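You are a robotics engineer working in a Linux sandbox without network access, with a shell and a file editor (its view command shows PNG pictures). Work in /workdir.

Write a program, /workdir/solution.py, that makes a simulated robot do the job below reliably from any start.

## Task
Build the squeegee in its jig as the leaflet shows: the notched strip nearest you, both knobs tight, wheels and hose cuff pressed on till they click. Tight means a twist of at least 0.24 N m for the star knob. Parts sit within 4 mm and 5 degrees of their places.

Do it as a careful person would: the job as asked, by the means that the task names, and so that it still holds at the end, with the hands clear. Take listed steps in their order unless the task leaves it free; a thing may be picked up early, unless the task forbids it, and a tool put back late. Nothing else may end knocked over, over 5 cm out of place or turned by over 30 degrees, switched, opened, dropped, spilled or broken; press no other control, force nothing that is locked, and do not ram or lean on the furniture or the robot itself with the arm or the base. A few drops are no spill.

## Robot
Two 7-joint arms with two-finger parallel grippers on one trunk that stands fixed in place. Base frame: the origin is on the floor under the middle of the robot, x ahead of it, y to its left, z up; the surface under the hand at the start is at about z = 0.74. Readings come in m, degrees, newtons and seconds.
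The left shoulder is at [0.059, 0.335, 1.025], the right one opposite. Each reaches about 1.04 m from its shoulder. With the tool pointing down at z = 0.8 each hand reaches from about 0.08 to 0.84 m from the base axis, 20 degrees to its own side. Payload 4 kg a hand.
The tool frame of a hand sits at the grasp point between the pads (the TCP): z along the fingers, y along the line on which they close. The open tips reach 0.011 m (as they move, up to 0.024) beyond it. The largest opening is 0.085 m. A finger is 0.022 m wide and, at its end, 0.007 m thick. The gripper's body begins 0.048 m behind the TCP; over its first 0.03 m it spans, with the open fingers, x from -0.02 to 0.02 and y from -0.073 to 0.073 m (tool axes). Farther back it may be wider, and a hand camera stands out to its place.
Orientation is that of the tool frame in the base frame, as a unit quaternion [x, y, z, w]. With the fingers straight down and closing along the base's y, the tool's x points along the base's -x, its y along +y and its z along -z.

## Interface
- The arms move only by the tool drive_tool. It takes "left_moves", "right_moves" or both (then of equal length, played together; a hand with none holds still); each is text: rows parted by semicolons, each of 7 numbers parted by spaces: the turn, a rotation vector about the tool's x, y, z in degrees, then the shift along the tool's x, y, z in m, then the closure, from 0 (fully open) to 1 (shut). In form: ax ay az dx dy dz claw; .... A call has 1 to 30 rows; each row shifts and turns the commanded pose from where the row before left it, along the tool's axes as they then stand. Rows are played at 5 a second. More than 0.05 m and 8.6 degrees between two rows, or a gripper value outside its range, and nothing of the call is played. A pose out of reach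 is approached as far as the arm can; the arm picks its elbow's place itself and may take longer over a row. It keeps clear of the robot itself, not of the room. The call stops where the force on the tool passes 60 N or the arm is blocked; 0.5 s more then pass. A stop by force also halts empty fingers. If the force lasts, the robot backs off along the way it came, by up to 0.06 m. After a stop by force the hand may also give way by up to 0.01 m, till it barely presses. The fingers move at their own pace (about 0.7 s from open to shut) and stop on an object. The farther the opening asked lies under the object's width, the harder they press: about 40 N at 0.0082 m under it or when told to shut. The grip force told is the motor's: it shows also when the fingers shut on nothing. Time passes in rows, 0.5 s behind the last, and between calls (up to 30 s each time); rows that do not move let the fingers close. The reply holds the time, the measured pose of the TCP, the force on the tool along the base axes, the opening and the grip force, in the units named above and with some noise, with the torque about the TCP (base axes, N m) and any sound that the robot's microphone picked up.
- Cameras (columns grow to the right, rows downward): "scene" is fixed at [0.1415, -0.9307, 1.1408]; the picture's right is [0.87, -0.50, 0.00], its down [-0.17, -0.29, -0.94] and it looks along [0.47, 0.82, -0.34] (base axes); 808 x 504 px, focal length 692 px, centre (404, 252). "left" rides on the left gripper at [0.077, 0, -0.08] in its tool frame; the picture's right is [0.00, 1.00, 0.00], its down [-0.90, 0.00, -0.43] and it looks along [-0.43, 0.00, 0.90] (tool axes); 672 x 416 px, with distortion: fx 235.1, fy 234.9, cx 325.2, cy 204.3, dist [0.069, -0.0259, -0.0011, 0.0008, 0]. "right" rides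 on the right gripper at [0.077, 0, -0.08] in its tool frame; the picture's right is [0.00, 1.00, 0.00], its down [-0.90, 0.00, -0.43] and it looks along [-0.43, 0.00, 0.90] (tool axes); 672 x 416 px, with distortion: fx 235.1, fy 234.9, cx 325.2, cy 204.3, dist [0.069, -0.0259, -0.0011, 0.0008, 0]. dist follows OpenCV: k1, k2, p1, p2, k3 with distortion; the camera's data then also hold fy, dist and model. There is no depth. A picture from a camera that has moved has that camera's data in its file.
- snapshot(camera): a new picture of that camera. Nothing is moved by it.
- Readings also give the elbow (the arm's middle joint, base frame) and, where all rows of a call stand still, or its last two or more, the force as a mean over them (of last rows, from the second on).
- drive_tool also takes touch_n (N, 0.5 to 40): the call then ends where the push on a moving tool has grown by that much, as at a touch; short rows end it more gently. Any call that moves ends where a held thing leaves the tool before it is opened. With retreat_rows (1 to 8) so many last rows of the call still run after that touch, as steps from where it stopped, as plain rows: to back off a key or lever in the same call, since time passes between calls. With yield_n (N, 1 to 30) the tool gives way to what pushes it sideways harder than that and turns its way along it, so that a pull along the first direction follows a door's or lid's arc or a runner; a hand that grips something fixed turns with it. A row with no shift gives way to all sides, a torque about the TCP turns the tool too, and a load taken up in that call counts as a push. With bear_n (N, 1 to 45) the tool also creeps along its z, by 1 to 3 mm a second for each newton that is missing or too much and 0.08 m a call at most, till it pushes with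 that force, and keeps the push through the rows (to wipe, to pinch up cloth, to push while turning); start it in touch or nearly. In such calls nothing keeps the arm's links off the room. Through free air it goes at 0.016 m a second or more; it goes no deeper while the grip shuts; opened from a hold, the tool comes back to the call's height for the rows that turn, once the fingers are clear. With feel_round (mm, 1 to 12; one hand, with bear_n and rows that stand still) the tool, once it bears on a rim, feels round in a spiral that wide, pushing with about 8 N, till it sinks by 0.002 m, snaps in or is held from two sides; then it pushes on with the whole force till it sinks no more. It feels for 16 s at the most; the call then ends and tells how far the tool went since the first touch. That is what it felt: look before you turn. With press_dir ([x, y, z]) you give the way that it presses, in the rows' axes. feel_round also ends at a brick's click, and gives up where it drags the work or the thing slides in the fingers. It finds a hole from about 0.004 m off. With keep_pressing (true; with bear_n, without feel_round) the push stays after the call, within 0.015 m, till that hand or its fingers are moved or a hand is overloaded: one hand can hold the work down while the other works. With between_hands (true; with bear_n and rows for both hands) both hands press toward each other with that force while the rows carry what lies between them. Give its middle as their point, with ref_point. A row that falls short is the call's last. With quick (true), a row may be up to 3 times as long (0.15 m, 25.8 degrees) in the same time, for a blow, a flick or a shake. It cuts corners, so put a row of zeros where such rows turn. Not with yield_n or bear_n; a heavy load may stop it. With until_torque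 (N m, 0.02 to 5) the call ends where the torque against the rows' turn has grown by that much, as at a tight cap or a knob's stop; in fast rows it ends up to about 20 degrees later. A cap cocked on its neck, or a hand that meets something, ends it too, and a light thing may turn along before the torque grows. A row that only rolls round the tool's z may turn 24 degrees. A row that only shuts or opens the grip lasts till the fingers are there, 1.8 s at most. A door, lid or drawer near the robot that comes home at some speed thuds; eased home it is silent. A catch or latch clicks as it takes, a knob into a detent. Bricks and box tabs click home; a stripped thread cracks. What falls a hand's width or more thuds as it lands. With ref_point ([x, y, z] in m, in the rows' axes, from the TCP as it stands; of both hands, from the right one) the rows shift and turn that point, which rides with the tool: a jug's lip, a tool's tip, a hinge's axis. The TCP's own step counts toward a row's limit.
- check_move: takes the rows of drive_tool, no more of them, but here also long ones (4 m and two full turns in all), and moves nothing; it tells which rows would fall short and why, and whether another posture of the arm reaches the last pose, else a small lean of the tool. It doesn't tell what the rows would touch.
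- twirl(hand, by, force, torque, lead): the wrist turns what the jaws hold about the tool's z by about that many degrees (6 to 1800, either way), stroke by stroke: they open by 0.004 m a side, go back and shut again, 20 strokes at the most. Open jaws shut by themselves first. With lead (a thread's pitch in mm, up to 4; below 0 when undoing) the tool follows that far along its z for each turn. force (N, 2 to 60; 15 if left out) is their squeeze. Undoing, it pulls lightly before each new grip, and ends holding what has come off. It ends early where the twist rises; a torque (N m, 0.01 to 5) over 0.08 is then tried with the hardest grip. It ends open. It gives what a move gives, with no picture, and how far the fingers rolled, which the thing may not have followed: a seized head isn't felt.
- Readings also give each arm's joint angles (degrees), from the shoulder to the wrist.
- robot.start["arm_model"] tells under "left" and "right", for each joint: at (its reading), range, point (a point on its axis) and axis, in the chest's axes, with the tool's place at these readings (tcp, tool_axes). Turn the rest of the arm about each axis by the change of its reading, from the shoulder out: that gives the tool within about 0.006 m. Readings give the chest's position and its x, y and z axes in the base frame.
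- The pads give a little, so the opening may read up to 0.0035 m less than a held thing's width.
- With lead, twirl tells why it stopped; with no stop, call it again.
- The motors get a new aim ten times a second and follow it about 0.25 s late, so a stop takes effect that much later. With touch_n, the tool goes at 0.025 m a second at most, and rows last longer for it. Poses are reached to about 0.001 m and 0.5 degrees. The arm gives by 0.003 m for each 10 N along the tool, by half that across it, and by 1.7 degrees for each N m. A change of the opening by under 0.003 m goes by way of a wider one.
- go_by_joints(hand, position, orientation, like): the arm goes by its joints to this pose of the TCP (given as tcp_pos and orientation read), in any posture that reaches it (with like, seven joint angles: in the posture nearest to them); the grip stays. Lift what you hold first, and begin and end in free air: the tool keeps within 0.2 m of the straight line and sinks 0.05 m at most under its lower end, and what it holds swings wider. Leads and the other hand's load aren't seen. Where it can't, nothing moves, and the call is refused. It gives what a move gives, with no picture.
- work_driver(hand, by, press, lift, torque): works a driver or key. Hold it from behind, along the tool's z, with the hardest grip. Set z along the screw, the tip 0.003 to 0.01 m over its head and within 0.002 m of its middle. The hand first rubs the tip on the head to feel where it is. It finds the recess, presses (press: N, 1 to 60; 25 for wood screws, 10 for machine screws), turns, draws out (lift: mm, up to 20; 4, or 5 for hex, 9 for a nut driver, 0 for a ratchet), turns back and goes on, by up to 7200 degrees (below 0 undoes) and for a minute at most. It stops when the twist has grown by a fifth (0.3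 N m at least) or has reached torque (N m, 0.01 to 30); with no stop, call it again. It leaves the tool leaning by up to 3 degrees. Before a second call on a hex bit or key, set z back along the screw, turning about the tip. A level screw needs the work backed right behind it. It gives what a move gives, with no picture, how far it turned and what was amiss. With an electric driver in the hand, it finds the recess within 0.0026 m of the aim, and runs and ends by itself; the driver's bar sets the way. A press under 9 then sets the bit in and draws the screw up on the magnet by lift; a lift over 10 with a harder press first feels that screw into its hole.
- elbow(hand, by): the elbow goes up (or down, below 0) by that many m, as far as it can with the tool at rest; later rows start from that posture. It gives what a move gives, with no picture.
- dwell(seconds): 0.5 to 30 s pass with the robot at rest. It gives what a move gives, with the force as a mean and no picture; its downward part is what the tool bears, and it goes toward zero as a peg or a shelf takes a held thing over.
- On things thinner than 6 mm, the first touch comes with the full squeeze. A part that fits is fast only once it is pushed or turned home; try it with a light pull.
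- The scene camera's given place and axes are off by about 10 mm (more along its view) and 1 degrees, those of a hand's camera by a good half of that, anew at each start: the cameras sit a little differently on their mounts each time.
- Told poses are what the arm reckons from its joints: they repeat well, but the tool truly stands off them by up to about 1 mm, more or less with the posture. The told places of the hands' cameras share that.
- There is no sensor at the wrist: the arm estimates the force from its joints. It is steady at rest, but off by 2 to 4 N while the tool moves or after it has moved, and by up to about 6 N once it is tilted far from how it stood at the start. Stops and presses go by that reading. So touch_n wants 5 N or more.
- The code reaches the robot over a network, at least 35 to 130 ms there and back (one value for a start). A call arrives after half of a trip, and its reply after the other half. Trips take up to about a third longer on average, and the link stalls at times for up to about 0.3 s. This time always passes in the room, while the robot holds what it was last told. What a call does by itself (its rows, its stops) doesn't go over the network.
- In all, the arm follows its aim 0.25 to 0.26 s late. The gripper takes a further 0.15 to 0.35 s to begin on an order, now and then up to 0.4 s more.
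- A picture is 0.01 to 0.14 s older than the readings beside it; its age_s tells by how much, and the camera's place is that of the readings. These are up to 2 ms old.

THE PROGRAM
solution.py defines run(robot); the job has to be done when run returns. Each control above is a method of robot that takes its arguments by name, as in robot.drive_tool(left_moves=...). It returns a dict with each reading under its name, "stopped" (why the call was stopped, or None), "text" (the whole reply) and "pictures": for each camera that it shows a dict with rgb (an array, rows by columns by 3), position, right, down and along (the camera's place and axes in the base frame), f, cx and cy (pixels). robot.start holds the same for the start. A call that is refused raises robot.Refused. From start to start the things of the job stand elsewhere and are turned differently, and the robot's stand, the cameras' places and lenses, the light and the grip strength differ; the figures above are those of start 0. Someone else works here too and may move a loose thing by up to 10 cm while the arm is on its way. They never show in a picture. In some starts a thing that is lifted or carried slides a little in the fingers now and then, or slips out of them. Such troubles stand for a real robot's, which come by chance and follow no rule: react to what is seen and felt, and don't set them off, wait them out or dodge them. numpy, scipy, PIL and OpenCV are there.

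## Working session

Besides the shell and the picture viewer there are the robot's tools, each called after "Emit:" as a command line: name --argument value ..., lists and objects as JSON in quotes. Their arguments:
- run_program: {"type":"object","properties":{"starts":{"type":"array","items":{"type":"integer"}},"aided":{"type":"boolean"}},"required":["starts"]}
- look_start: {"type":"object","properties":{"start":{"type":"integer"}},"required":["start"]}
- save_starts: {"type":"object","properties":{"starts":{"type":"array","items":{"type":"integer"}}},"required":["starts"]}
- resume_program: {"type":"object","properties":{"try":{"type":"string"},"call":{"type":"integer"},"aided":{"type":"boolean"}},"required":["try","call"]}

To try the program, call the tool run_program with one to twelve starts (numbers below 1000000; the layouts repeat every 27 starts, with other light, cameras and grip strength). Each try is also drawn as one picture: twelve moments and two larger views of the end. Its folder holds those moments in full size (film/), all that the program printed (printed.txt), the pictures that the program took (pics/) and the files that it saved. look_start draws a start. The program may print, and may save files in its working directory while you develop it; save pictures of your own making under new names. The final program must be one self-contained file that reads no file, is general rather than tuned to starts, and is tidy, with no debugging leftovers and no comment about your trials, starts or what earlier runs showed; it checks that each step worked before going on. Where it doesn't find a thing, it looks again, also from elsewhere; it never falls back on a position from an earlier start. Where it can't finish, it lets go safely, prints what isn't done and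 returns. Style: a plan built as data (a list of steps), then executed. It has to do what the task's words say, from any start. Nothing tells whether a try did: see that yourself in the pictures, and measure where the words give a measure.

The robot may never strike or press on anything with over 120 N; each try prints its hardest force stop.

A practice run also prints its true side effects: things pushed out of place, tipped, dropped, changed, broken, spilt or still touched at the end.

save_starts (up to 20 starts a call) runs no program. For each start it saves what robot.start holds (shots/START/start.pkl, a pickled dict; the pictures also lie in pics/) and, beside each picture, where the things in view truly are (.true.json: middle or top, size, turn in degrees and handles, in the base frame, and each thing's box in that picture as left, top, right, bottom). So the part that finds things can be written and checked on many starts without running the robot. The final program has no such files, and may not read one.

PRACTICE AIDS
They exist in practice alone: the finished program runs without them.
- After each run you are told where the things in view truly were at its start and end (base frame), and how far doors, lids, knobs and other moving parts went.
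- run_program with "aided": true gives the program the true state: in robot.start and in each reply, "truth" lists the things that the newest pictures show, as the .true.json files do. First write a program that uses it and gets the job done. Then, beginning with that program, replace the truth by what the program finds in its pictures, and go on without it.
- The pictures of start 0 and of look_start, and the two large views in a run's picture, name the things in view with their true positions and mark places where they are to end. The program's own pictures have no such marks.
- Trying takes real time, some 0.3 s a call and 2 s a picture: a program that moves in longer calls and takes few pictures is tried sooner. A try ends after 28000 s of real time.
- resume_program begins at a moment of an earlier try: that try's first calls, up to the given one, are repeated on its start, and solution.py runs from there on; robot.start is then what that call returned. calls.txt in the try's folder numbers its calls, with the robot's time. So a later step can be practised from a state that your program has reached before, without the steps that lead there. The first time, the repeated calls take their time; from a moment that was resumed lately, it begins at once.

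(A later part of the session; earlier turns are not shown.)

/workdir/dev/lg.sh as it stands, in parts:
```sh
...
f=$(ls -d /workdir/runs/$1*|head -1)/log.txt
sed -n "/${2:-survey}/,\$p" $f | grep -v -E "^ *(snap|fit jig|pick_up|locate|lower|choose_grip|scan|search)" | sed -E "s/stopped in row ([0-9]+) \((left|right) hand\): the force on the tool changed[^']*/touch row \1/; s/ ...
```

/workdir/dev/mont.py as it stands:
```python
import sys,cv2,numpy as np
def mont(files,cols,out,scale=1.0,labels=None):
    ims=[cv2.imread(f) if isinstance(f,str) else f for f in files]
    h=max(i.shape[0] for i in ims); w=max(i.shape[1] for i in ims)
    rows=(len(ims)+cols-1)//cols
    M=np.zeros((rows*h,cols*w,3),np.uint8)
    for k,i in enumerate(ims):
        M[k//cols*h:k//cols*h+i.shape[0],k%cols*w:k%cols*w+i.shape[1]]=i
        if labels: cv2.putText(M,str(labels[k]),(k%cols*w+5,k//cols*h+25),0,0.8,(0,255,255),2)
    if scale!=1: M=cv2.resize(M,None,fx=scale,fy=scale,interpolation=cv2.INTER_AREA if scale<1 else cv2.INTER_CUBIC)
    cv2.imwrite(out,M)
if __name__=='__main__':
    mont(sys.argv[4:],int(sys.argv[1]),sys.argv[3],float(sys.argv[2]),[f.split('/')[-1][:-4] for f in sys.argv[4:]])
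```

```bash
cd /workdir
for s in 3 22 24 26 19; do echo "== $s"; grep -A14 "check_seated first knob\|check_seated second knob" runs/017_start$s/log.txt | grep -E "check_seated|fit .*knob|misfit|snap|TROUBLE" | head -14 | cut -c1-170; done
```

```text
== 3
   check_seated first knob (t=739.0 cpu=67)
     fit first knob 0.92 moved [  0.8    3.15   0.29   1.06  -0.1  -22.65] at [ 498.72 -203.65  810.7 ] err [0.72 1.35 0.7 ]
     misfit 4.5 [-4.49 -0.21  0.23  0.32  0.11 85.75]
     TROUBLE the first knob does not sit in its place
   TROUBLE the first knob does not sit in its place
       snap 87 right call 310
       snap 88 right call 312
       fit first knob 0.89 moved [ 0.06 -0.25 -0.12 -0.01  0.02 -0.14] at [ 498.72 -203.9   810.58] err [0.72 1.1  0.58]
   check_seated first knob (t=797.1 cpu=70)
     fit first knob 0.91 moved [ -2.75  -0.18   4.55   3.05   2.28 -16.42] at [ 496.23 -207.94  814.96] err [ 1.23  1.06 -0.04]
     misfit 4.5 [ 0.5   0.65  4.46 -0.61 -1.27 74.06]
     TROUBLE the first knob does not sit in its place
   TROUBLE the first knob does not sit in its place
       snap 95 right call 340
== 22
   check_seated first knob (t=567.1 cpu=40)
     fit first knob 0.26 moved [ -0.47  -0.36  -1.58  -1.49   1.44 -22.83] at [ 598.04 -153.47  808.77] err [ 1.04 -0.47 -1.23]
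     TROUBLE the first knob does not sit in its place
   TROUBLE the first knob does not sit in its place
       snap 67 right call 225
       snap 68 right call 227
       fit first knob 0.88 moved [  0.84  -0.57   0.8    0.12  -0.11 -10.84] at [ 599.11 -153.95  809.56] err [ 2.11 -0.95 -0.44]
   check_seated first knob (t=630.1 cpu=43)
     fit first knob 0.89 moved [ 2.07 -1.04  4.36  3.22  0.39 -3.6 ] at [ 598.4  -153.42  814.79] err [ 1.4  -0.42 -0.21]
     misfit 4.9 [ -1.64   0.54   4.42  -0.94  -0.39 104.96]
     TROUBLE the first knob does not sit in its place
   TROUBLE the first knob does not sit in its place
       snap 75 right call 254
       snap 76 right call 256
== 24
   check_seated first knob (t=661.7 cpu=46)
     fit first knob 0.89 moved [ -0.5    2.29   0.18   0.18   1.77 -31.  ] at [ 648.13 -204.51  810.64] err [ 2.13 -2.51  0.64]
     misfit 5.0 [-4.98 -0.38  0.12 -0.09  0.52 59.65]
     TROUBLE the first knob does not sit in its place
   TROUBLE the first knob does not sit in its place
       snap 76 right call 270
       snap 77 right call 272
       fit first knob 0.88 moved [ 1.17 -0.71  0.22  0.01 -0.04 -0.07] at [ 648.57 -205.8   810.85] err [ 2.57 -3.8   0.85]
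== 26
   check_seated first knob (t=617.9 cpu=43)
     fit first knob 0.16 moved [  0.94  -0.18  -2.74  -0.91   0.37 -12.77] at [650.41  -4.54 807.71] err [ 5.41  0.46 -2.29]
     TROUBLE the first knob does not sit in its place
   TROUBLE the first knob does not sit in its place
       snap 72 right call 249
       snap 73 right call 251
       fit first knob 0.82 moved [ -1.53   0.24   1.3    0.17   0.12 -21.79] at [648.91  -5.24 808.99] err [ 3.91 -0.24 -1.01]
   check_seated first knob (t=678.5 cpu=46)
     fit first knob 0.89 moved [-0.2  -1.76  4.43  3.94  1.25 -4.88] at [648.66  -6.47 815.03] err [ 3.66 -0.47  0.03]
     misfit 5.3 [ 2.42  1.07  4.59 -0.07 -1.59 86.11]
     TROUBLE the first knob does not sit in its place
   TROUBLE the first knob does not sit in its place
       snap 80 right call 280
       snap 81 right call 282
== 19
   check_seated first knob (t=545.1 cpu=45)
     fit first knob 0.89 moved [ -1.29   0.89   0.71   1.02  -0.05 -30.37] at [597.8  -54.19 811.15] err [0.8  0.81 1.15]
     misfit 0.8 [-0.27 -0.09  0.71  0.57  0.56 77.46]
       snap 64 right call 211
       snap 65 right call 213
       fit second knob 0.90 moved [ 0.2   0.44 -0.05  0.03 -0.03 -0.06] at [ 420.91 -363.28  751.45] err [-1.09 -0.28  0.45]
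       snap 66 right call 215
   check_seated second knob (t=808.5 cpu=49)
     fit second knob 0.35 moved [ -2.38  -0.54   0.39  -0.48   4.29 -25.47] at [598.22 133.19 810.74] err [-0.78 -1.81  0.74]
     TROUBLE the second knob does not sit in its place
   TROUBLE the second knob does not sit in its place
       snap 75 left call 261
       snap 76 left call 263
       fit second knob 0.88 moved [ 0.12 -0.05 -0.05  0.11 -0.23 -7.4 ] at [598.43 133.02 810.69] err [-0.57 -1.98  0.69]
```

```bash
cd /workdir && for s in 3 24; do echo "== $s"; grep -E "^ *(install|fit frame|fit cover|check_seated|misfit)" runs/017_start$s/log.txt | sed -E 's/ +/ /g' | cut -c1-130 | head -44; done
```

```text
== 3
 fit frame 0.83 moved [-0.3 -4.61 0. 0. -0. 0.86] at [ 341.65 -130.27 758. ] err [-0.35 -0.27 0. ]
 fit cover 0.82 moved [ 1.27 -0.87 0. 0. -0. -0.03] at [ 679.95 -505.03 755.5 ] err [0.95 0.97 0.5 ]
 fit frame 0.83 moved [ 0.04 0. 0. -0. -0. 0. ] at [ 341.65 -130.23 758. ] err [-0.35 -0.23 0. ]
 fit cover 0.81 moved [-0.07 0. 0. 0. -0. -0.01] at [ 679.97 -505.1 755.5 ] err [0.97 0.9 0.5 ]
 install frame (t=88.3 cpu=25)
 fit frame 0.90 moved [ 0.08 -0.03 -0.02 -0.25 -0.04 0. ] at [ 341.59 -130.16 758.06] err [-0.41 -0.16 0.06]
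 fit frame 0.97 moved [-0.2 0.07 0.03 0.09 0.01 -0.03] at [ 341.57 -130.37 758.06] err [-0.43 -0.37 0.06]
 fit frame 0.95 moved [ 0.46 0.08 0.4 -0.14 -0.01 -0.25] at [ 488.08 -110.06 815.61] err [-0.92 0.94 0.61]
 fit frame 0.95 moved [-0.68 -0.28 -0.6 -0.08 -0. 0.31] at [ 487.63 -109.98 806.03] err [-0.37 1.02 0.03]
 check_seated frame (t=138.8 cpu=28)
 fit frame 0.98 moved [ 0.8 0.24 -0.62 0.33 -0.14 0.21] at [ 488.04 -110.64 789.78] err [ 0.04 -0.64 -0.22]
 misfit 1.2 [ 1.09 0.33 -0.19 0.11 0.01 -0.01]
 install notched strip (t=143.0 cpu=28)
 fit frame 0.93 moved [-0.39 -0.14 0.03 -0.02 0.01 -0.04] at [ 487.94 -110.25 790.04] err [-0.06 -0.25 0.04]
 check_seated notched strip (t=193.0 cpu=30)
 fit frame 0.95 moved [-0.02 0.15 -0.03 -0. 0. -0.06] at [ 488.09 -110.21 790.01] err [0.09 0.79 0.01]
 misfit 1.3 [ 0.93 0.22 0.4 -0.03 -0.18 -0.15]
 install plain strip (t=197.5 cpu=30)
 fit frame 0.91 moved [ 0.04 0.18 0. -0.01 -0. 0.04] at [ 488.28 -110.27 790.02] err [0.28 0.73 0.02]
 fit frame 0.91 moved [-0.13 -0.05 0.01 -0.02 -0. 0.02] at [ 488.23 -110.14 790.03] err [0.23 0.86 0.03]
 fit frame 0.86 moved [ 0.24 -0.32 0. -0.02 -0. 0.07] at [ 487.92 -110.4 790.04] err [-0.08 0.6 0.04]
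 install plain strip (t=290.0 cpu=35)
 fit frame 0.76 moved [-0.03 -0.15 0.01 0.01 0.01 0. ] at [ 487.77 -110.38 790.04] err [-0.23 0.62 0.04]
 fit frame 0.76 moved [-0.09 -0.34 0. 0.01 0.01 0.04] at [ 487.43 -110.31 790.04] err [-0.57 0.69 0.04]
 fit frame 0.77 moved [0.01 0.03 0. 0.01 0.01 0.01] at [ 487.45 -110.32 790.04] err [-0.55 0.68 0.04]
 fit frame 0.81 moved [-0.03 0.01 -0.01 0.01 0.01 0.01] at [ 487.45 -110.29 790.03] err [-0.55 0.71 0.03]
 check_seated plain strip (t=444.4 cpu=59)
 fit frame 0.94 moved [ 0.09 0.26 -0.03 -0.01 -0. -0.11] at [ 487.72 -110.35 790.01] err [-0.28 0.65 0.01]
 misfit 1.7 [-0.47 0.95 0.82 0.84 -0.27 -0. ]
 install cover (t=447.6 cpu=59)
 fit cover 0.91 moved [-0.26 0.27 0.2 0.1 0.18 -0.01] at [ 679.82 -505.39 755.68] err [0.82 0.61 0.68]
 fit cover 0.81 moved [ 0.2 0.23 0.13 -0.34 0.23 -0.04] at [ 679.43 -505.26 755.87] err [0.43 0.74 0.87]
 fit cover 0.81 moved [ 0.03 0.27 -0.46 0.38 -0.41 -0.38] at [ 493.67 -110.12 844.42] err [-0.33 -0.12 -0.58]
 fit frame 0.85 moved [ 0.39 0.04 0. -0.01 0. 0.05] at [ 487.76 -110.76 790.01] err [-0.24 0.24 0.01]
 check_seated cover (t=490.7 cpu=63)
 fit cover 0.78 moved [-0. 0.29 0.34 0.63 0.17 0.26] at [ 494.97 -110.7 799.88] err [-0.03 0.3 0.88]
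 fit frame 0.66 moved [ 0.18 -0.18 -0.01 -0. -0. -0.05] at [ 487.58 -110.93 790.01] err [-0.42 0.07 0.01]
 misfit 1.9 [-0.34 0.63 0.53 0.84 0.13 0.44]
 install first knob (t=495.6 cpu=64)
 fit frame 0.62 moved [ 1.48 -0.19 0.01 -0.02 0. -0.15] at [ 487.4 -112.36 790.02] err [-0.6 -1.36 0.02]
 check_seated first knob (t=739.0 cpu=67)
 fit frame 0.54 moved [ 1.38 0.19 0.01 -0.01 -0. -0.25] at [ 487.59 -113.66 790.04] err [-0.41 -3.66 0.04]
 misfit 4.5 [-4.49 -0.21 0.23 0.32 0.11 85.75]
 install first knob (t=746.6 cpu=68)
== 24
 fit frame 0.87 moved [-10.41 3.55 -0. 0. 0. -0.25] at [ 472.29 -136.25 758. ] err [ 0.29 -0.25 -0. ]
 fit cover 0.90 moved [ 2.62 3.88 0. -0. -0. 0.23] at [ 577.45 -398.65 755.5 ] err [ 1.45 -0.65 0.5 ]
 fit frame 0.87 moved [ 0.1 0.31 -0. 0. -0. -0.03] at [ 471.97 -136.2 758. ] err [-0.03 -0.2 -0. ]
 fit cover 0.92 moved [ 0.57 0.43 0. -0. 0. -0.09] at [ 576.89 -399.07 755.5 ] err [ 0.89 -1.07 0.5 ]
 install frame (t=96.6 cpu=22)
 fit frame 0.91 moved [ 0.19 0.25 0.04 -0.05 -0.01 0.01] at [ 471.68 -136.04 758.05] err [-0.32 -0.04 0.05]
 fit frame 0.97 moved [ 0.5 -0.8 0.17 0.03 0.03 -0.09] at [ 472.43 -135.47 758.21] err [0.43 0.53 0.21]
 install frame (t=127.4 cpu=23)
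 fit frame 0.14 moved [ 0.51 0.05 -0.14 -0.05 0.27 0.22] at [ 472.12 -134.89 788.22] err [-0.88 2.11 30.22]
 fit frame 0.65 moved [ 3.23 1.91 -0. -0. -0. -0.53] at [ 484.05 -198.33 758. ] err [ 11.05 -61.33 -0. ]
 fit frame 0.59 moved [ 1.2 1.43 -0. -0. -0. -0.58] at [ 494.63 -236.66 758. ] err [ 21.63 -99.66 -0. ]
 fit frame 0.65 moved [-2.38 -4.4 -0. 0. 0. 2.56] at [ 471.6 -130.11 758. ] err [-1.4 6.89 -0. ]
 fit frame 0.59 moved [-0.64 -1.23 -0. 0. 0. -0.26] at [468.36 -38.85 758. ] err [-4.64 98.15 -0. ]
 fit frame 0.64 moved [-0.17 1.66 -0. 0. 0. 0.79] at [468. -69.93 758. ] err [-5. 67.07 -0. ]
 fit frame 0.81 moved [ 1.38 0.01 -0.05 0.07 0.1 -0.03] at [ 471.45 -128.71 757.93] err [-1.55 8.29 -0.07]
 fit frame 0.93 moved [-2.19 -0.88 0.45 0.1 -0.01 0.12] at [ 472.6 -130.75 758.35] err [-0.4 6.25 0.35]
 fit frame 0.93 moved [-7.6 -0.28 -0.66 -0.67 -0.14 1.13] at [ 638.02 -102.51 816.37] err [0.02 0.49 0.37]
 fit frame 0.94 moved [ 0.47 -0.39 -0.18 0.15 -0.88 0.38] at [ 637.84 -110.17 806.06] err [-0.16 -0.17 0.06]
 fit frame 0.93 moved [ 0.01 -0.38 0.09 -0.07 -1.06 0.16] at [ 638.4 -108.25 807. ] err [-0.6 -0.25 0. ]
 check_seated frame (t=208.0 cpu=31)
 fit frame 0.98 moved [ 0.19 0.21 0.05 0.27 0.21 -0.08] at [ 638.07 -110.19 790.1 ] err [ 0.07 -0.19 0.1 ]
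 misfit 1.0 [ 0.35 0.13 0.18 0.28 0.01 -0.23]
 install notched strip (t=212.5 cpu=31)
 fit frame 0.82 moved [-0.07 -0.2 -0.01 0.02 0. 0.05] at [ 637.96 -110.14 789.99] err [-0.04 -0.14 -0.01]
 check_seated notched strip (t=270.4 cpu=34)
 fit frame 0.92 moved [ 0.01 0.2 -0. 0.01 0. 0.08] at [ 638.15 -110.18 789.98] err [ 0.15 -0.18 -0.02]
 misfit 1.5 [ 0.36 0.82 0.91 0.02 -0.02 -0.12]
 install plain strip (t=273.1 cpu=35)
 fit frame 0.92 moved [-0.3 0.09 0. -0.01 -0.01 0.02] at [ 638.24 -109.88 789.99] err [ 0.24 0.12 -0.01]
 check_seated plain strip (t=364.8 cpu=38)
 fit frame 0.93 moved [ 0.92 -0.23 -0.02 0.01 -0. -0.08] at [ 638.02 -110.78 789.96] err [ 0.02 0.22 -0.04]
 misfit 1.1 [ 0.48 0.26 0.66 0.11 0.04 -0.19]
 install cover (t=369.2 cpu=39)
 fit cover 0.83 moved [ 0.09 -0.55 0.27 -0.05 0.12 -0. ] at [ 576.78 -398.54 755.78] err [ 0.78 -0.54 0.78]
 fit cover 0.78 moved [ 0.56 -0.02 0.49 -0.34 0.07 -0.04] at [ 576.21 -398.61 756.33] err [ 0.21 -0.61 1.33]
 fit cover 0.79 moved [ 0.08 -0.46 -4.92 -0.38 -0.21 0.1 ] at [ 646.11 -110.3 840.34] err [ 0.11 -0.3 0.34]
 fit frame 0.67 moved [ 0.4 -0.68 0. -0. -0. 0.08] at [ 637.34 -111.2 789.96] err [-0.66 -0.2 -0.04]
 check_seated cover (t=421.1 cpu=42)
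 fit cover 0.78 moved [ 0.06 -0.04 -0.17 -0.26 0.26 0.23] at [ 644.8 -111.36 799.15] err [-0.2 -0.36 0.15]
 fit frame 0.49 moved [-0.09 -0.24 0. 0. -0. 0.15] at [ 637.09 -111.15 789.96] err [-0.91 -0.15 -0.04]
 misfit 1.7 [ 0.13 0.58 -0.42 -0.58 0.31 0.12]
 install first knob (t=425.5 cpu=43)
 fit frame 0.48 moved [ 0.66 -0.39 0. -0. -0. 0.11] at [ 636.71 -111.85 789.97] err [-1.29 -0.85 -0.03]
 check_seated first knob (t=661.7 cpu=46)
```

```bash
cd /workdir && cat dev/show.py && grep -n -A32 "install first knob (t=495" runs/017_start3/log.txt | cut -c1-150
```

```text
# usage: show.py run 'snap numbers' things [scale] ; draws model edges (poses as of the NEXT snapshot or given one) over the pictures
import sys,pickle,glob
sys.path.insert(0,'/workdir/dev')
exec(''.join(open(f).read() for f in sorted(glob.glob('/workdir/src/*.py'))))
from mont import mont
np.set_printoptions(precision=2,suppress=True,linewidth=170)
K=np.array([1e3]*3+[1]*3)
def rpose(r,h):
    T=shift(*r[h+'_tcp_pos']); T[:3,:3]=Rotation.from_quat(r[h+'_orientation']).as_matrix(); return T
def snap(run,n):
    run=glob.glob('/workdir/runs/'+run+'*')[0]
    st=pickle.load(open(run+'/start.pkl','rb')); r=pickle.load(open(run+'/snap_%03d.pkl'%n,'rb')); h=list(r['pictures'])[0]; o='left' if h=='right' else 'right'
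    c=Camera(rpose(st,h),st['pictures'][h]); c.remount(r['cams'][h][0]); c.gain=r['cams'][h][1]
    v=View(r['pictures'][h],c,r['last'][h+'_gripper_width'],[Thing('hand',gripper(r['last'][o+'_gripper_width']),rpose(r['last'],o))]); v.rgb=r['pictures'][h]['rgb']; v.r=r; v.h=h
    SH=dict(THINGS,leaflet=LEAFLET,rack=RACK); v.things={k:Thing(k,SH[k],p) for k,p in r['poses'].items() if p is not None}
    return v
def draw(v,things,scene=(),scale=2,crop=False,found=None):
    im=cv2.resize(v.rgb[:,:,::-1],None,fx=scale,fy=scale,interpolation=cv2.INTER_CUBIC); allp=[]
    for t in things:
        try: i,w,tones=visible_edges(v,t,scene); P=t.shape.edges[0][i]
        except ValueError: P=t.shape.skin; i=[]
        if not len(P): continue
        px=v.project(carry(t.pose,P)); uv=(px+.5)*scale-.5; allp.append(uv)
        if found and len(i):
            q,nn,hit,_=find_edges(v,carry(t.pose,P),w,tones,found*MM)
            for p,a,hh in zip(uv,(q+.5)*scale-.5,hit):
                if hh: cv2.line(im,tuple((p*16).astype(int)),tuple((a*16).astype(int)),(0,255,0),1,cv2.LINE_AA,4)
        for p in uv: cv2.circle(im,(int(p[0]*16),int(p[1]*16)),14,(255,0,255),-1,cv2.LINE_AA,4)
    if crop and allp:
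        uv=np.vstack(allp); a=np.maximum(uv.min(0)-25,0).astype(int); b=(uv.max(0)+25).astype(int); im=im[a[1]:b[1],a[0]:b[0]]
    return im
if __name__=='__main__':
    ns=[int(x) for x in sys.argv[2].split(',')]; names=[x for x in sys.argv[3].split(',') if x]; sc=float(sys.argv[4]) if len(sys.argv)>4 else 1.4
    ims=[]
    for n in ns:
        v=snap(sys.argv[1],n); T=v.things if len(sys.argv)<7 else snap(sys.argv[1],int(sys.argv[6])).things
        ims.append(draw(v,[t for k,t in T.items() if any(x in k for x in names)],list(T.values()),sc,crop=sc>2,found=3))
    mont(ims,int(sys.argv[5]) if len(sys.argv)>5 else 2,'/workdir/dev/m.png',1,ns)
class Fake:
    Refused=RuntimeError
def room_at(run,n):
    v=snap(run,n); rb=Fake(); st=pickle.load(open(glob.glob('/workdir/runs/'+run+'*')[0]+'/start.pkl','rb')); rb.start=st
    room=Room(rb)
    for a in room.arms:
        a.read(v.r['last']); a.aim=a.pose; a.opening=a.width; a.camera.remount(v.r['cams'][a.name][0]); a.camera.gain=v.r['cams'][a.name][1]
    for k,t in v.things.items():
        if k in room.things: room.things[k].pose=t.pose
        else: room.things[k]=t
    return room
309: install first knob (t=495.6 cpu=64)
310-   pick_up first knob (t=495.6 cpu=64)
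311-     locate first knob (t=495.6 cpu=64)
312-       snap 79 right call 275
313-       snap 80 right call 277
314-       fit first knob 0.87 moved [ 0.08 -0.46 -0.04  0.05  0.03 -0.46] at [ 535.08 -306.55  751.46] err [0.08 1.45 0.46]
315-     choose_grip first knob (t=500.1 cpu=64)
316-       -> right [ 533.81 -305.37  772.3   176.32    0.03   -0.04] cost 0.0 True open 0.043 []
317-     close_on right first knob (t=503.1 cpu=64)
318-       snap 81 right call 279
319-       fit first knob 0.81 moved [-0.47  0.54 -0.03 -0.05  0.07  0.08] at [ 534.5  -306.13  751.43] err [-0.5   1.87  0.43]
320-   snap 82 right call 288
321-   snap 83 left call 290
322-   line_up right frame (t=520.7 cpu=65)
323-     snap 84 right call 291
324-     fit first knob 0.77 moved [-0.16 -0.3  -0.01 -0.83 -0.17 -0.1 ] at [ 498.98 -204.96  839.24] err [0.98 2.04 0.24]
325-     fit frame 0.62 moved [ 1.48 -0.19  0.01 -0.02  0.   -0.15] at [ 487.4  -112.36  790.02] err [-0.6  -1.36  0.02]
326-     fit jig 0.72 moved [-0.  0. -0. -0.  0. -0.] at [ 486.48 -109.56  759.  ] err 
327-     -> in hand [-0.16 -0.3  -0.01 -0.83 -0.17 -0.1 ] move [ -0.5   -1.16 -28.8   -0.    -0.     0.  ]
328-   screw right (t=522.6 cpu=66)
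329-     lower right (t=522.6 cpu=66)
330-       [293 drive_tool right t=524.4] [ 497.7 -204.   839.4] F [-0.2, -0.1, 0.2] w 0.0314 ['stopped in row 5 (right hand): the force on the tool c
331-       -> left 2.1
332-     [294 drive_tool right t=533.2] [ 497.3 -201.   836.5] F [1.7, -0.6, 0.5] w 0.0314 ['the right tool went since the first touch: [-0.0004, 0.00
333-     [295 drive_tool left t=536.9] [344.7 -88.8 970.1] F [0.7, 2.4, 0.4] w 0.0847 []
334-     [296 go_by_joints left t=540.7] [459.3 500.  999.6] F [0.2, 0.5, -0.6] w 0.0847 []
335-     [297 twirl right t=605.2] [ 496.3 -205.3  834.2] F [1.4, 0.2, 0.6] w 0.0474 ['fingers rolled: 910.0', 'strokes: 6']
336-     [298 twirl right t=665.5] [ 496.5 -206.1  832.4] F [-0.4, -1.3, 0.5] w 0.0474 ['fingers rolled: 720.0', 'strokes: 5']
337-     [299 twirl right t=722.1] [ 497.7 -204.7  831.5] F [-1.2, -1.3, -0.8] w 0.0474 ['fingers rolled: 500.0', 'strokes: 5', 'stopped: the twist at
338-     -> True
339-   snap 85 right call 304
340-   snap 86 left call 306
341-   check_seated first knob (t=739.0 cpu=67)
```

```bash
cd /workdir && python3 dev/show.py 017_start3 83,84,85,86 frame,jig 3.2 1 82
```

```text
(no output)
```

View /workdir/dev/m.png

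```text
read_image /workdir/dev/m.png failed: ret.returncode=1, ret.stderr=b'convert: the picture is 1573x4880 pixels; each side may be at most 4096\n'
```

```bash
cd /workdir && python3 dev/show.py 017_start3 83,84,85,86 frame,jig 2.4 2 82
```

```text
(no output)
```

View /workdir/dev/m.png

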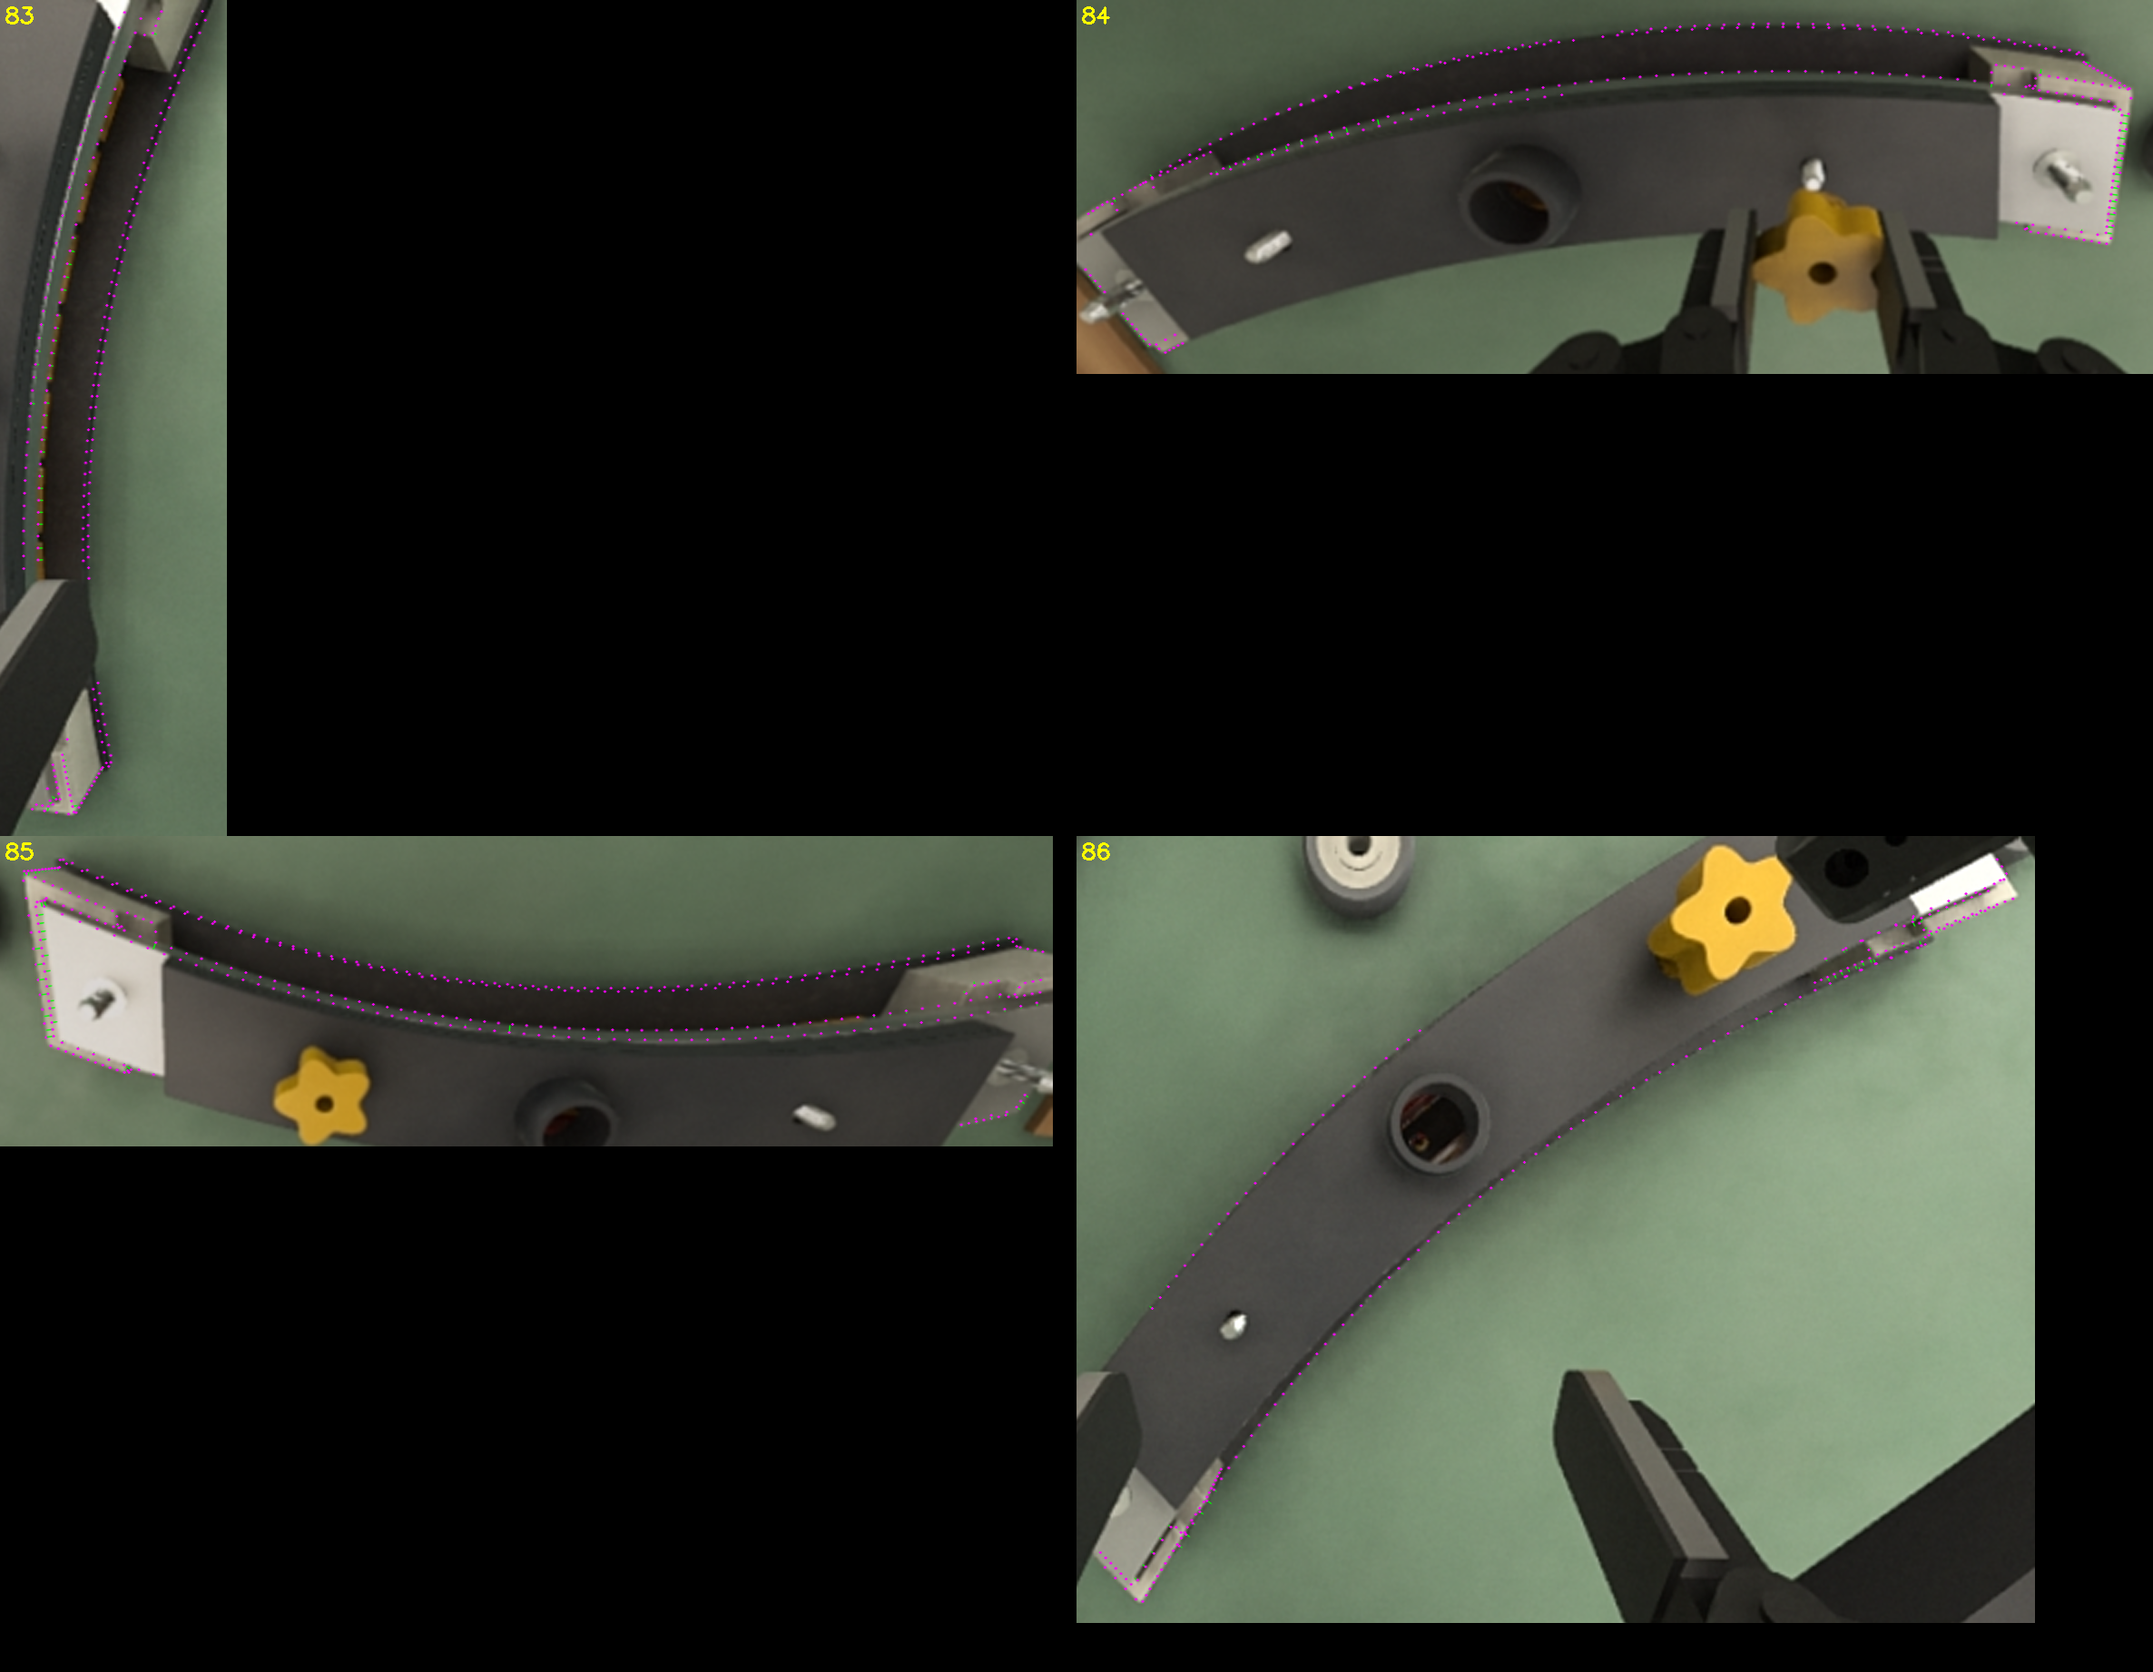

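```bash
cd /workdir && for s in 2 7 19; do echo "== $s"; grep -B9 -A3 "TROUBLE.*slipped" runs/017_start$s/log.txt | grep -v -E "fit (jig|frame)|^ *snap" | sed -E 's/ +/ /g; s/ cpu=[0-9]+//' | cut -c1-190 | uniq | head -40; done
```

```text
== 2
 fit first wheel 0.84 moved [-0.41 0.67 0.51 0.02 0.02 -0. ] at [ 446.38 -506.89 747.01] err [-0.62 0.11 0.01]
 choose_grip first wheel (t=853.0)
 -> right [ 446.39 -506.9 764.49 -159.93 0.03 -0.01] cost 0.0 True open 0.056 []
 close_on right first wheel (t=857.4)
 fit first wheel 0.87 moved [ 0.07 -1.01 0.35 0.02 0.03 0. ] at [ 446.45 -507.91 747.36] err [-0.55 -0.91 0.36]
 [279 drive_tool right t=869.6] [ 524.7 -241.4 850.5] F [0.8, -0.9, 1.6] w 0.0 ['stopped in row 10 (right hand): the held thing left the tool; the commanded pose is now the measured one']
 TROUBLE the first wheel slipped out of the fingers
 withdraw (t=869.6)
 install first wheel (t=873.3)
 pick_up first wheel (t=873.3)
--
 fit second wheel 0.89 moved [0.9 0.04 0.62 0.03 0.1 0. ] at [ 725.91 -349.96 747.12] err [-0.09 -0.96 0.12]
 choose_grip second wheel (t=969.2)
 -> right [ 725.94 -349.97 764.59 -160. 0.07 -0.08] cost 0.0 True open 0.056 []
 close_on right second wheel (t=971.2)
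 fit second wheel 0.87 moved [-0.31 0.03 0.26 0.03 -0.04 0. ] at [ 725.6 -349.94 747.37] err [-0.4 -0.94 0.37]
 [349 drive_tool right t=980.9] [ 725.5 -350.5 871.1] F [0.4, -1.5, -0.5] w 0.0 ['stopped in row 4 (right hand): the held thing left the tool; the commanded pose is now the measured one']
 TROUBLE the second wheel slipped out of the fingers
 withdraw (t=980.9)
 install second wheel (t=985.2)
 pick_up second wheel (t=985.2)
--
 locate cuff (t=1052.4)
 fit cuff 0.93 moved [-0.02 -0.64 0.04 0.04 0.03 0.06] at [597.24 376.74 762.04] err [-0.76 -0.26 0.04]
 choose_grip cuff (t=1060.6)
 -> left [597.25 376.72 787.3 128.35 0.01 -0.04] cost 0.0 True open 0.045 []
 close_on left cuff (t=1062.2)
 fit cuff 0.88 moved [-0.28 0.31 -0.18 -0.12 -0.09 -0. ] at [597.01 377.15 761.86] err [-0.99 0.15 -0.14]
 TROUBLE the cuff slipped out of the fingers
 withdraw (t=1071.3)
 [404 drive_tool left t=1072.3] [597.1 377.2 900.2] F [0.3, -1.2, -0.3] w 0.0 ['stopped in row 2 (left hand): the held thing left the tool; the commanded pose is now the measured one']
 install cuff (t=1078.5)
== 7
 fit second wheel 0.92 moved [ 0.24 0.31 0.66 0.11 0.06 -0.8 ] at [ 671.16 -465.59 747.16] err [ 1.16 -0.59 0.16]
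 choose_grip second wheel (t=893.0)
 -> right [ 671.17 -465.63 764.64 -179.49 0.12 -0.02] cost 0.0 True open 0.056 []
 close_on right second wheel (t=895.7)
 fit second wheel 0.87 moved [-0.51 -0.14 0.52 0. 0.07 0. ] at [ 670.64 -465.56 747.69] err [ 0.64 -0.56 0.69]
 set_down right (t=904.6)
 [319 drive_tool right t=907.5] [ 508.9 -270.1 785.1] F [1.1, -0.4, 1.6] w 0.0 ['stopped in row 11 (right hand): the held thing left the tool; the commanded pose is now the measured one']
 TROUBLE the second wheel slipped out of the fingers
 withdraw (t=907.5)
 install second wheel (t=911.2)
 pick_up second wheel (t=911.2)
--
 fit second wheel 0.89 moved [-0.64 -0.14 0.5 0.08 0.02 -2.4 ] at [ 591.48 -371.04 747. ] err [ 0.48 -0.04 0. ]
 choose_grip second wheel (t=928.3)
 -> right [ 591.49 -371.06 764.47 -113.57 0.06 0.06] cost 0.0 True open 0.056 []
 close_on right second wheel (t=930.4)
 fit second wheel 0.87 moved [ 0.21 0.31 0.42 -0.06 0.04 0. ] at [ 591.66 -370.7 747.42] err [0.66 0.3 0.42]
 set_down right (t=938.0)
 [342 drive_tool right t=940.6] [ 502. -154.8 783.8] F [0.7, -0.8, 1.0] w 0.0 ['stopped in row 8 (right hand): the held thing left the tool; the commanded pose is now the measured one']
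 TROUBLE the second wheel slipped out of the fingers
 withdraw (t=940.6)
 install second wheel (t=944.5)
 pick_up second wheel (t=944.5)
== 19
 fit second wheel 0.81 moved [-0.29 -0.46 0.69 0.05 -0.06 -1.42] at [ 726.12 -330.54 747.19] err [ 0.12 -0.54 0.19]
 choose_grip second wheel (t=929.4)
 -> right [ 726.1 -330.55 764.66 -96.07 -0.05 0.06] cost 0.0 True open 0.056 []
 close_on right second wheel (t=933.7)
 fit second wheel 0.87 moved [ 0.71 0.45 0.19 0.05 0. -0. ] at [ 726.79 -330.05 747.37] err [ 0.79 -0.05 0.37]
 set_down right (t=942.6)
 [327 drive_tool right t=946.1] [ 449.5 -201.6 783. ] F [-0.4, 0.0, 0.5] w 0.0 ['stopped in row 11 (right hand): the held thing left the tool; the commanded pose is now the measured one']
 TROUBLE the second wheel slipped out of the fingers
 withdraw (t=946.1)
 install second wheel (t=949.9)
 pick_up second wheel (t=949.9)
```

```bash
cd /workdir && ls runs/017_start2 | grep -v snap_ ; head -c 1500 runs/017_start2/calls.txt; ls runs/017_start2/film | head -20
```

```text
calls.txt
end.pkl
film
film.png
log.txt
pics
printed.txt
solution.py
start.pkl
1 3.4 s drive_tool
2 6.8 s drive_tool
3 8.6 s drive_tool
4 8.6 s snapshot
5 10.2 s drive_tool
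6 10.3 s snapshot
7 12.1 s drive_tool
8 12.2 s snapshot
9 13.8 s drive_tool
10 13.8 s snapshot
11 17.0 s drive_tool
12 17.1 s snapshot
13 20.1 s drive_tool
14 20.1 s snapshot
15 22.1 s drive_tool
16 22.2 s snapshot
17 26.4 s drive_tool
18 28.0 s drive_tool
19 28.1 s snapshot
20 29.7 s drive_tool
21 29.7 s snapshot
22 31.3 s drive_tool
23 31.4 s snapshot
24 33.0 s drive_tool
25 33.1 s snapshot
26 36.1 s drive_tool
27 36.1 s snapshot
28 39.1 s drive_tool
29 39.2 s snapshot
30 41.2 s drive_tool
31 41.3 s snapshot
32 45.5 s drive_tool
33 69.6 s drive_tool
34 69.7 s snapshot
35 72.1 s drive_tool
36 72.1 s snapshot
37 74.0 s drive_tool
38 74.0 s snapshot
39 78.9 s drive_tool
40 82.2 s drive_tool
41 82.3 s snapshot
42 85.3 s drive_tool
43 85.3 s snapshot
44 88.0 s drive_tool
45 88.2 s snapshot
46 93.4 s drive_tool
47 96.4 s drive_tool
48 96.5 s snapshot
49 99.6 s drive_tool
50 99.6 s snapshot
51 103.3 s drive_tool
52 103.4 s snapshot
53 105.2 s drive_tool
54 106.0 s drive_tool
55 108.4 s drive_tool
56 110.1 s drive_tool
57 111.8 s drive_tool
58 112.9 s drive_tool
59 115.6 s drive_tool
60 117.1 s drive_tool
61 118.8 s drive_tool
62 119.9 s drive_tool
63 124.7 s drive_tool
64 128.1 s drive_tool
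65 128.1 s snapshot
66 133.1 s drive_tool
67 133.2 s snapshot
68 135.8 s drive_tool
69 135.8 s snapshot
70 137.7 s drive_tool
71 140.1 s drive_tool
72 141.8 s drive_tool
73 143.5 s drive_tool
74 148.8 00_0s.png
01_26s.png
02_85s.png
03_112s.png
04_144s.png
05_183s.png
06_262s.png
07_331s.png
08_467s.png
09_719s.png
10_1035s.png
11_1156s.png
```

```bash
cd /workdir && for s in 2 7 10 16 19 20; do echo "== $s"; awk '/install (first wheel|second wheel|cuff)/{p=1} p' runs/017_start$s/log.txt | grep -E "install|in hand|drive_tool|TROUBLE|misfit|set_down" | uniq | sed -E "s/ +/ /g; s/ cpu=[0-9]+//; s/stopped in row ([0-9]+) \((left|right) hand\): the force on the tool changed[^']*/touch row \1/; s/drive_tool //" | cut -c1-130 | head -24; done
```

```text
== 2
 install first wheel (t=847.7)
 [279 right t=869.6] [ 524.7 -241.4 850.5] F [0.8, -0.9, 1.6] w 0.0 ['stopped in row 10 (right hand): the held thing left the tool
 TROUBLE the first wheel slipped out of the fingers
 install first wheel (t=873.3)
 -> in hand [ 0.42 1.21 -0.65 1.47 -0.63 0. ] move [ 0.29 -0.5 -38.62 0. 0. -0. ]
 [316 right t=932.1] [ 526.7 -240.7 810.6] F [-1.5, -0.3, 4.7] w 0.0439 ['heard: snap']
 misfit 1.0 [ 0.27 -0.26 0.67 0.92 2.17 132.08]
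 install second wheel (t=942.9)
 set_down right (t=956.4)
 [349 right t=980.9] [ 725.5 -350.5 871.1] F [0.4, -1.5, -0.5] w 0.0 ['stopped in row 4 (right hand): the held thing left the tool
 TROUBLE the second wheel slipped out of the fingers
 install second wheel (t=985.2)
 -> in hand [-0.18 0.14 1.25 1.35 -0.09 0. ] move [ 0.46 0.85 -41.7 0. 0. 0. ]
 [384 right t=1043.4] [527.2 119.6 809. ] F [0.2, 0.6, 6.3] w 0.0437 ['heard: snap']
 misfit 2.1 [-1.86 0.29 0.87 0.63 1.82 70.17]
 install cuff (t=1052.4)
 TROUBLE the cuff slipped out of the fingers
 [404 left t=1072.3] [597.1 377.2 900.2] F [0.3, -1.2, -0.3] w 0.0 ['stopped in row 2 (left hand): the held thing left the tool; t
 install cuff (t=1078.5)
 -> in hand [ 0.52 -1.37 1.57 0.2 0.07 -0. ] move [ -2.71 2.06 -37.51 0. -0. -0. ]
 [442 left t=1143.8] [553.2 -59.4 846.1] F [-1.3, -2.3, 5.5] w 0.0325 ['heard: snap']
 misfit 0.6 [ 0.15 0.29 0.54 0.22 -0.17 90.48]
== 7
 install first wheel (t=799.4)
 set_down right (t=818.7)
 [264 right t=823.9] [ 721.9 -349. 768.6] F [0.5, 0.1, 2.7] w 0.0437 ['touch row 11']
 -> in hand [ 0.31 0.93 0.48 1.34 -0.23 0. ] move [ -1.63 -1.5 -39.84 0. 0. -0. ]
 [287 right t=856.2] [ 627.7 -189.9 809.6] F [1.2, 0.1, 2.4] w 0.0439 ['heard: snap', 'touch row 14']
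 misfit 1.4 [ 0.58 -0.28 0.76 1.34 2.3 130.85]
 install second wheel (t=865.8)
 set_down right (t=904.6)
 [319 right t=907.5] [ 508.9 -270.1 785.1] F [1.1, -0.4, 1.6] w 0.0 ['stopped in row 11 (right hand): the held thing left the tool
 TROUBLE the second wheel slipped out of the fingers
 TROUBLE the second wheel slipped out of the fingers
 install second wheel (t=911.2)
 set_down right (t=938.0)
 [342 right t=940.6] [ 502. -154.8 783.8] F [0.7, -0.8, 1.0] w 0.0 ['stopped in row 8 (right hand): the held thing left the tool; 
 TROUBLE the second wheel slipped out of the fingers
 TROUBLE the second wheel slipped out of the fingers
 install second wheel (t=944.5)
 TROUBLE the right camera finds no place to look from
 TROUBLE the right camera finds no place to look from
 TROUBLE the right camera finds no place to look from
 install second wheel (t=965.3)
 TROUBLE the right camera finds no place to look from
 TROUBLE the right camera finds no place to look from
 TROUBLE the right camera finds no place to look from
== 10
 install first wheel (t=970.3)
 -> in hand [ 1.2 0.45 -1.46 1.25 -0.78 0. ] move [ -0.1 -0.29 -38.94 -0. -0. -0. ]
 [384 right t=1001.6] [ 527.7 -291. 810.5] F [0.2, -0.7, 5.4] w 0.0435 ['heard: snap']
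 misfit 1.2 [ 0.52 -0.21 0.51 1.35 2.22 140.44]
 install second wheel (t=1011.0)
 -> in hand [ 0.8 0.43 0.75 1.02 -1.19 0. ] move [ 0.03 0.03 -40.41 -0. 0. 0. ]
 [414 right t=1045.7] [528.7 69.4 809.4] F [-1.1, 1.4, 5.1] w 0.0429 ['heard: snap']
 misfit 2.3 [ -2.04 0.38 0.95 2.65 -0.36 122.71]
 install cuff (t=1061.7)
 -> in hand [ 0.23 0.19 0.61 -0.3 0.5 -0. ] move [ 0.16 -0.01 -36.85 0. 0. -0. ]
 [443 right t=1099.8] [ 554.9 -110.3 846.1] F [0.5, 0.1, 1.5] w 0.0323 ['heard: snap', 'touch row 12']
 misfit 0.6 [ 0.05 -0.13 0.63 -0.31 0.39 74.34]
== 16
 install first wheel (t=850.1)
 -> in hand [ 0.38 0.3 -0.37 0.86 -1.17 0. ] move [ -0.02 -0.65 -38.53 0. -0. 0. ]
 [287 right t=881.4] [ 528. -190.7 810.7] F [-0.5, -1.4, 0.4] w 0.0432 ['heard: snap', 'touch row 14']
 misfit 1.2 [ 0.51 -0.32 0.55 1.29 2.48 138.95]
 install second wheel (t=890.3)
 -> in hand [ 1.62 0.64 -0.25 0.85 -1.43 0. ] move [ 0.8 -1.67 -39.51 0. -0. -0. ]
 [313 right t=924.3] [527.6 168.3 811.1] F [0.0, 2.7, 4.4] w 0.0437 ['heard: snap']
 misfit 2.3 [ -2.07 0.14 1.09 1.72 1.96 123.7 ]
 install cuff (t=932.7)
 -> in hand [ 0.96 0.48 1.04 -0.52 -0.21 -0. ] move [ 0.1 -1.59 -37.07 -0. -0. 0. ]
 [342 left t=971.5] [553.9 -11.1 846.2] F [3.5, 0.8, 3.8] w 0.0336 ['heard: snap']
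 misfit 1.0 [ 0.41 0.51 0.78 0.31 0.12 64.26]
== 19
 install first wheel (t=877.1)
 -> in hand [ 0.47 0.47 0.03 0.94 -1.02 0. ] move [ 2.49 -0.43 -39.4 -0. 0. -0. ]
 [308 right t=915.0] [ 578.5 -140.2 810.3] F [-3.4, 0.2, 4.8] w 0.0425 ['heard: snap']
 misfit 1.1 [ 0.25 -0.27 0.7 -2.76 -1.79 -177.65]
 install second wheel (t=924.7)
 set_down right (t=942.6)
 [327 right t=946.1] [ 449.5 -201.6 783. ] F [-0.4, 0.0, 0.5] w 0.0 ['stopped in row 11 (right hand): the held thing left the tool
 TROUBLE the second wheel slipped out of the fingers
 TROUBLE the second wheel slipped out of the fingers
 install second wheel (t=949.9)
 TROUBLE the right camera finds no place to look from
 TROUBLE the right camera finds no place to look from
 TROUBLE the right camera finds no place to look from
 install second wheel (t=982.8)
 TROUBLE the right camera finds no place to look from
 TROUBLE the right camera finds no place to look from
 TROUBLE the right camera finds no place to look from
 install second wheel (t=1001.6)
 TROUBLE the right camera finds no place to look from
 TROUBLE the right camera finds no place to look from
 TROUBLE the right camera finds no place to look from
 install second wheel (t=1033.4)
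 set_down right (t=1076.9)
 -> in hand [-0.55 0.5 0.64 0.66 1.86 -0. ] move [ 0.31 1.43 -40.83 0. -0. 0. ]
== 20
 install first wheel (t=867.4)
 -> in hand [0.34 1.31 0.13 1.09 0.29 0. ] move [ -0.93 -0.26 -40.93 -0. -0. 0. ]
 [314 right t=900.2] [ 576.8 -141.5 809.6] F [1.6, -0.8, 4.6] w 0.0441 ['heard: snap']
 misfit 1.4 [ 0.83 -0.28 0.44 1.2 2.06 131.13]
 install second wheel (t=909.0)
 set_down right (t=924.5)
 [333 right t=930.1] [ 450.3 -200. 765.3] F [-0.2, 0.4, 2.5] w 0.0435 ['touch row 11']
 -> in hand [ 0.27 -0.09 0.95 0.39 1.68 -0. ] move [ 0.4 1.21 -40.94 0. -0. 0. ]
 [356 left t=972.1] [578.2 218.6 809.5] F [-2.8, -0.5, 4.9] w 0.0435 ['heard: snap']
 misfit 0.9 [ -0.21 -0.41 0.72 -1.93 0.6 119.79]
 install cuff (t=982.0)
 -> in hand [ 0.08 -0.08 0.49 0.16 -0.11 -0. ] move [ -1.3 0.77 -37.66 -0. 0. 0. ]
 [384 left t=1013.1] [604.2 41. 846.5] F [-0.7, 2.5, 4.9] w 0.0324 ['heard: snap']
 misfit 0.6 [-0.05 0.47 0.43 0.32 -0.23 85.77]
```

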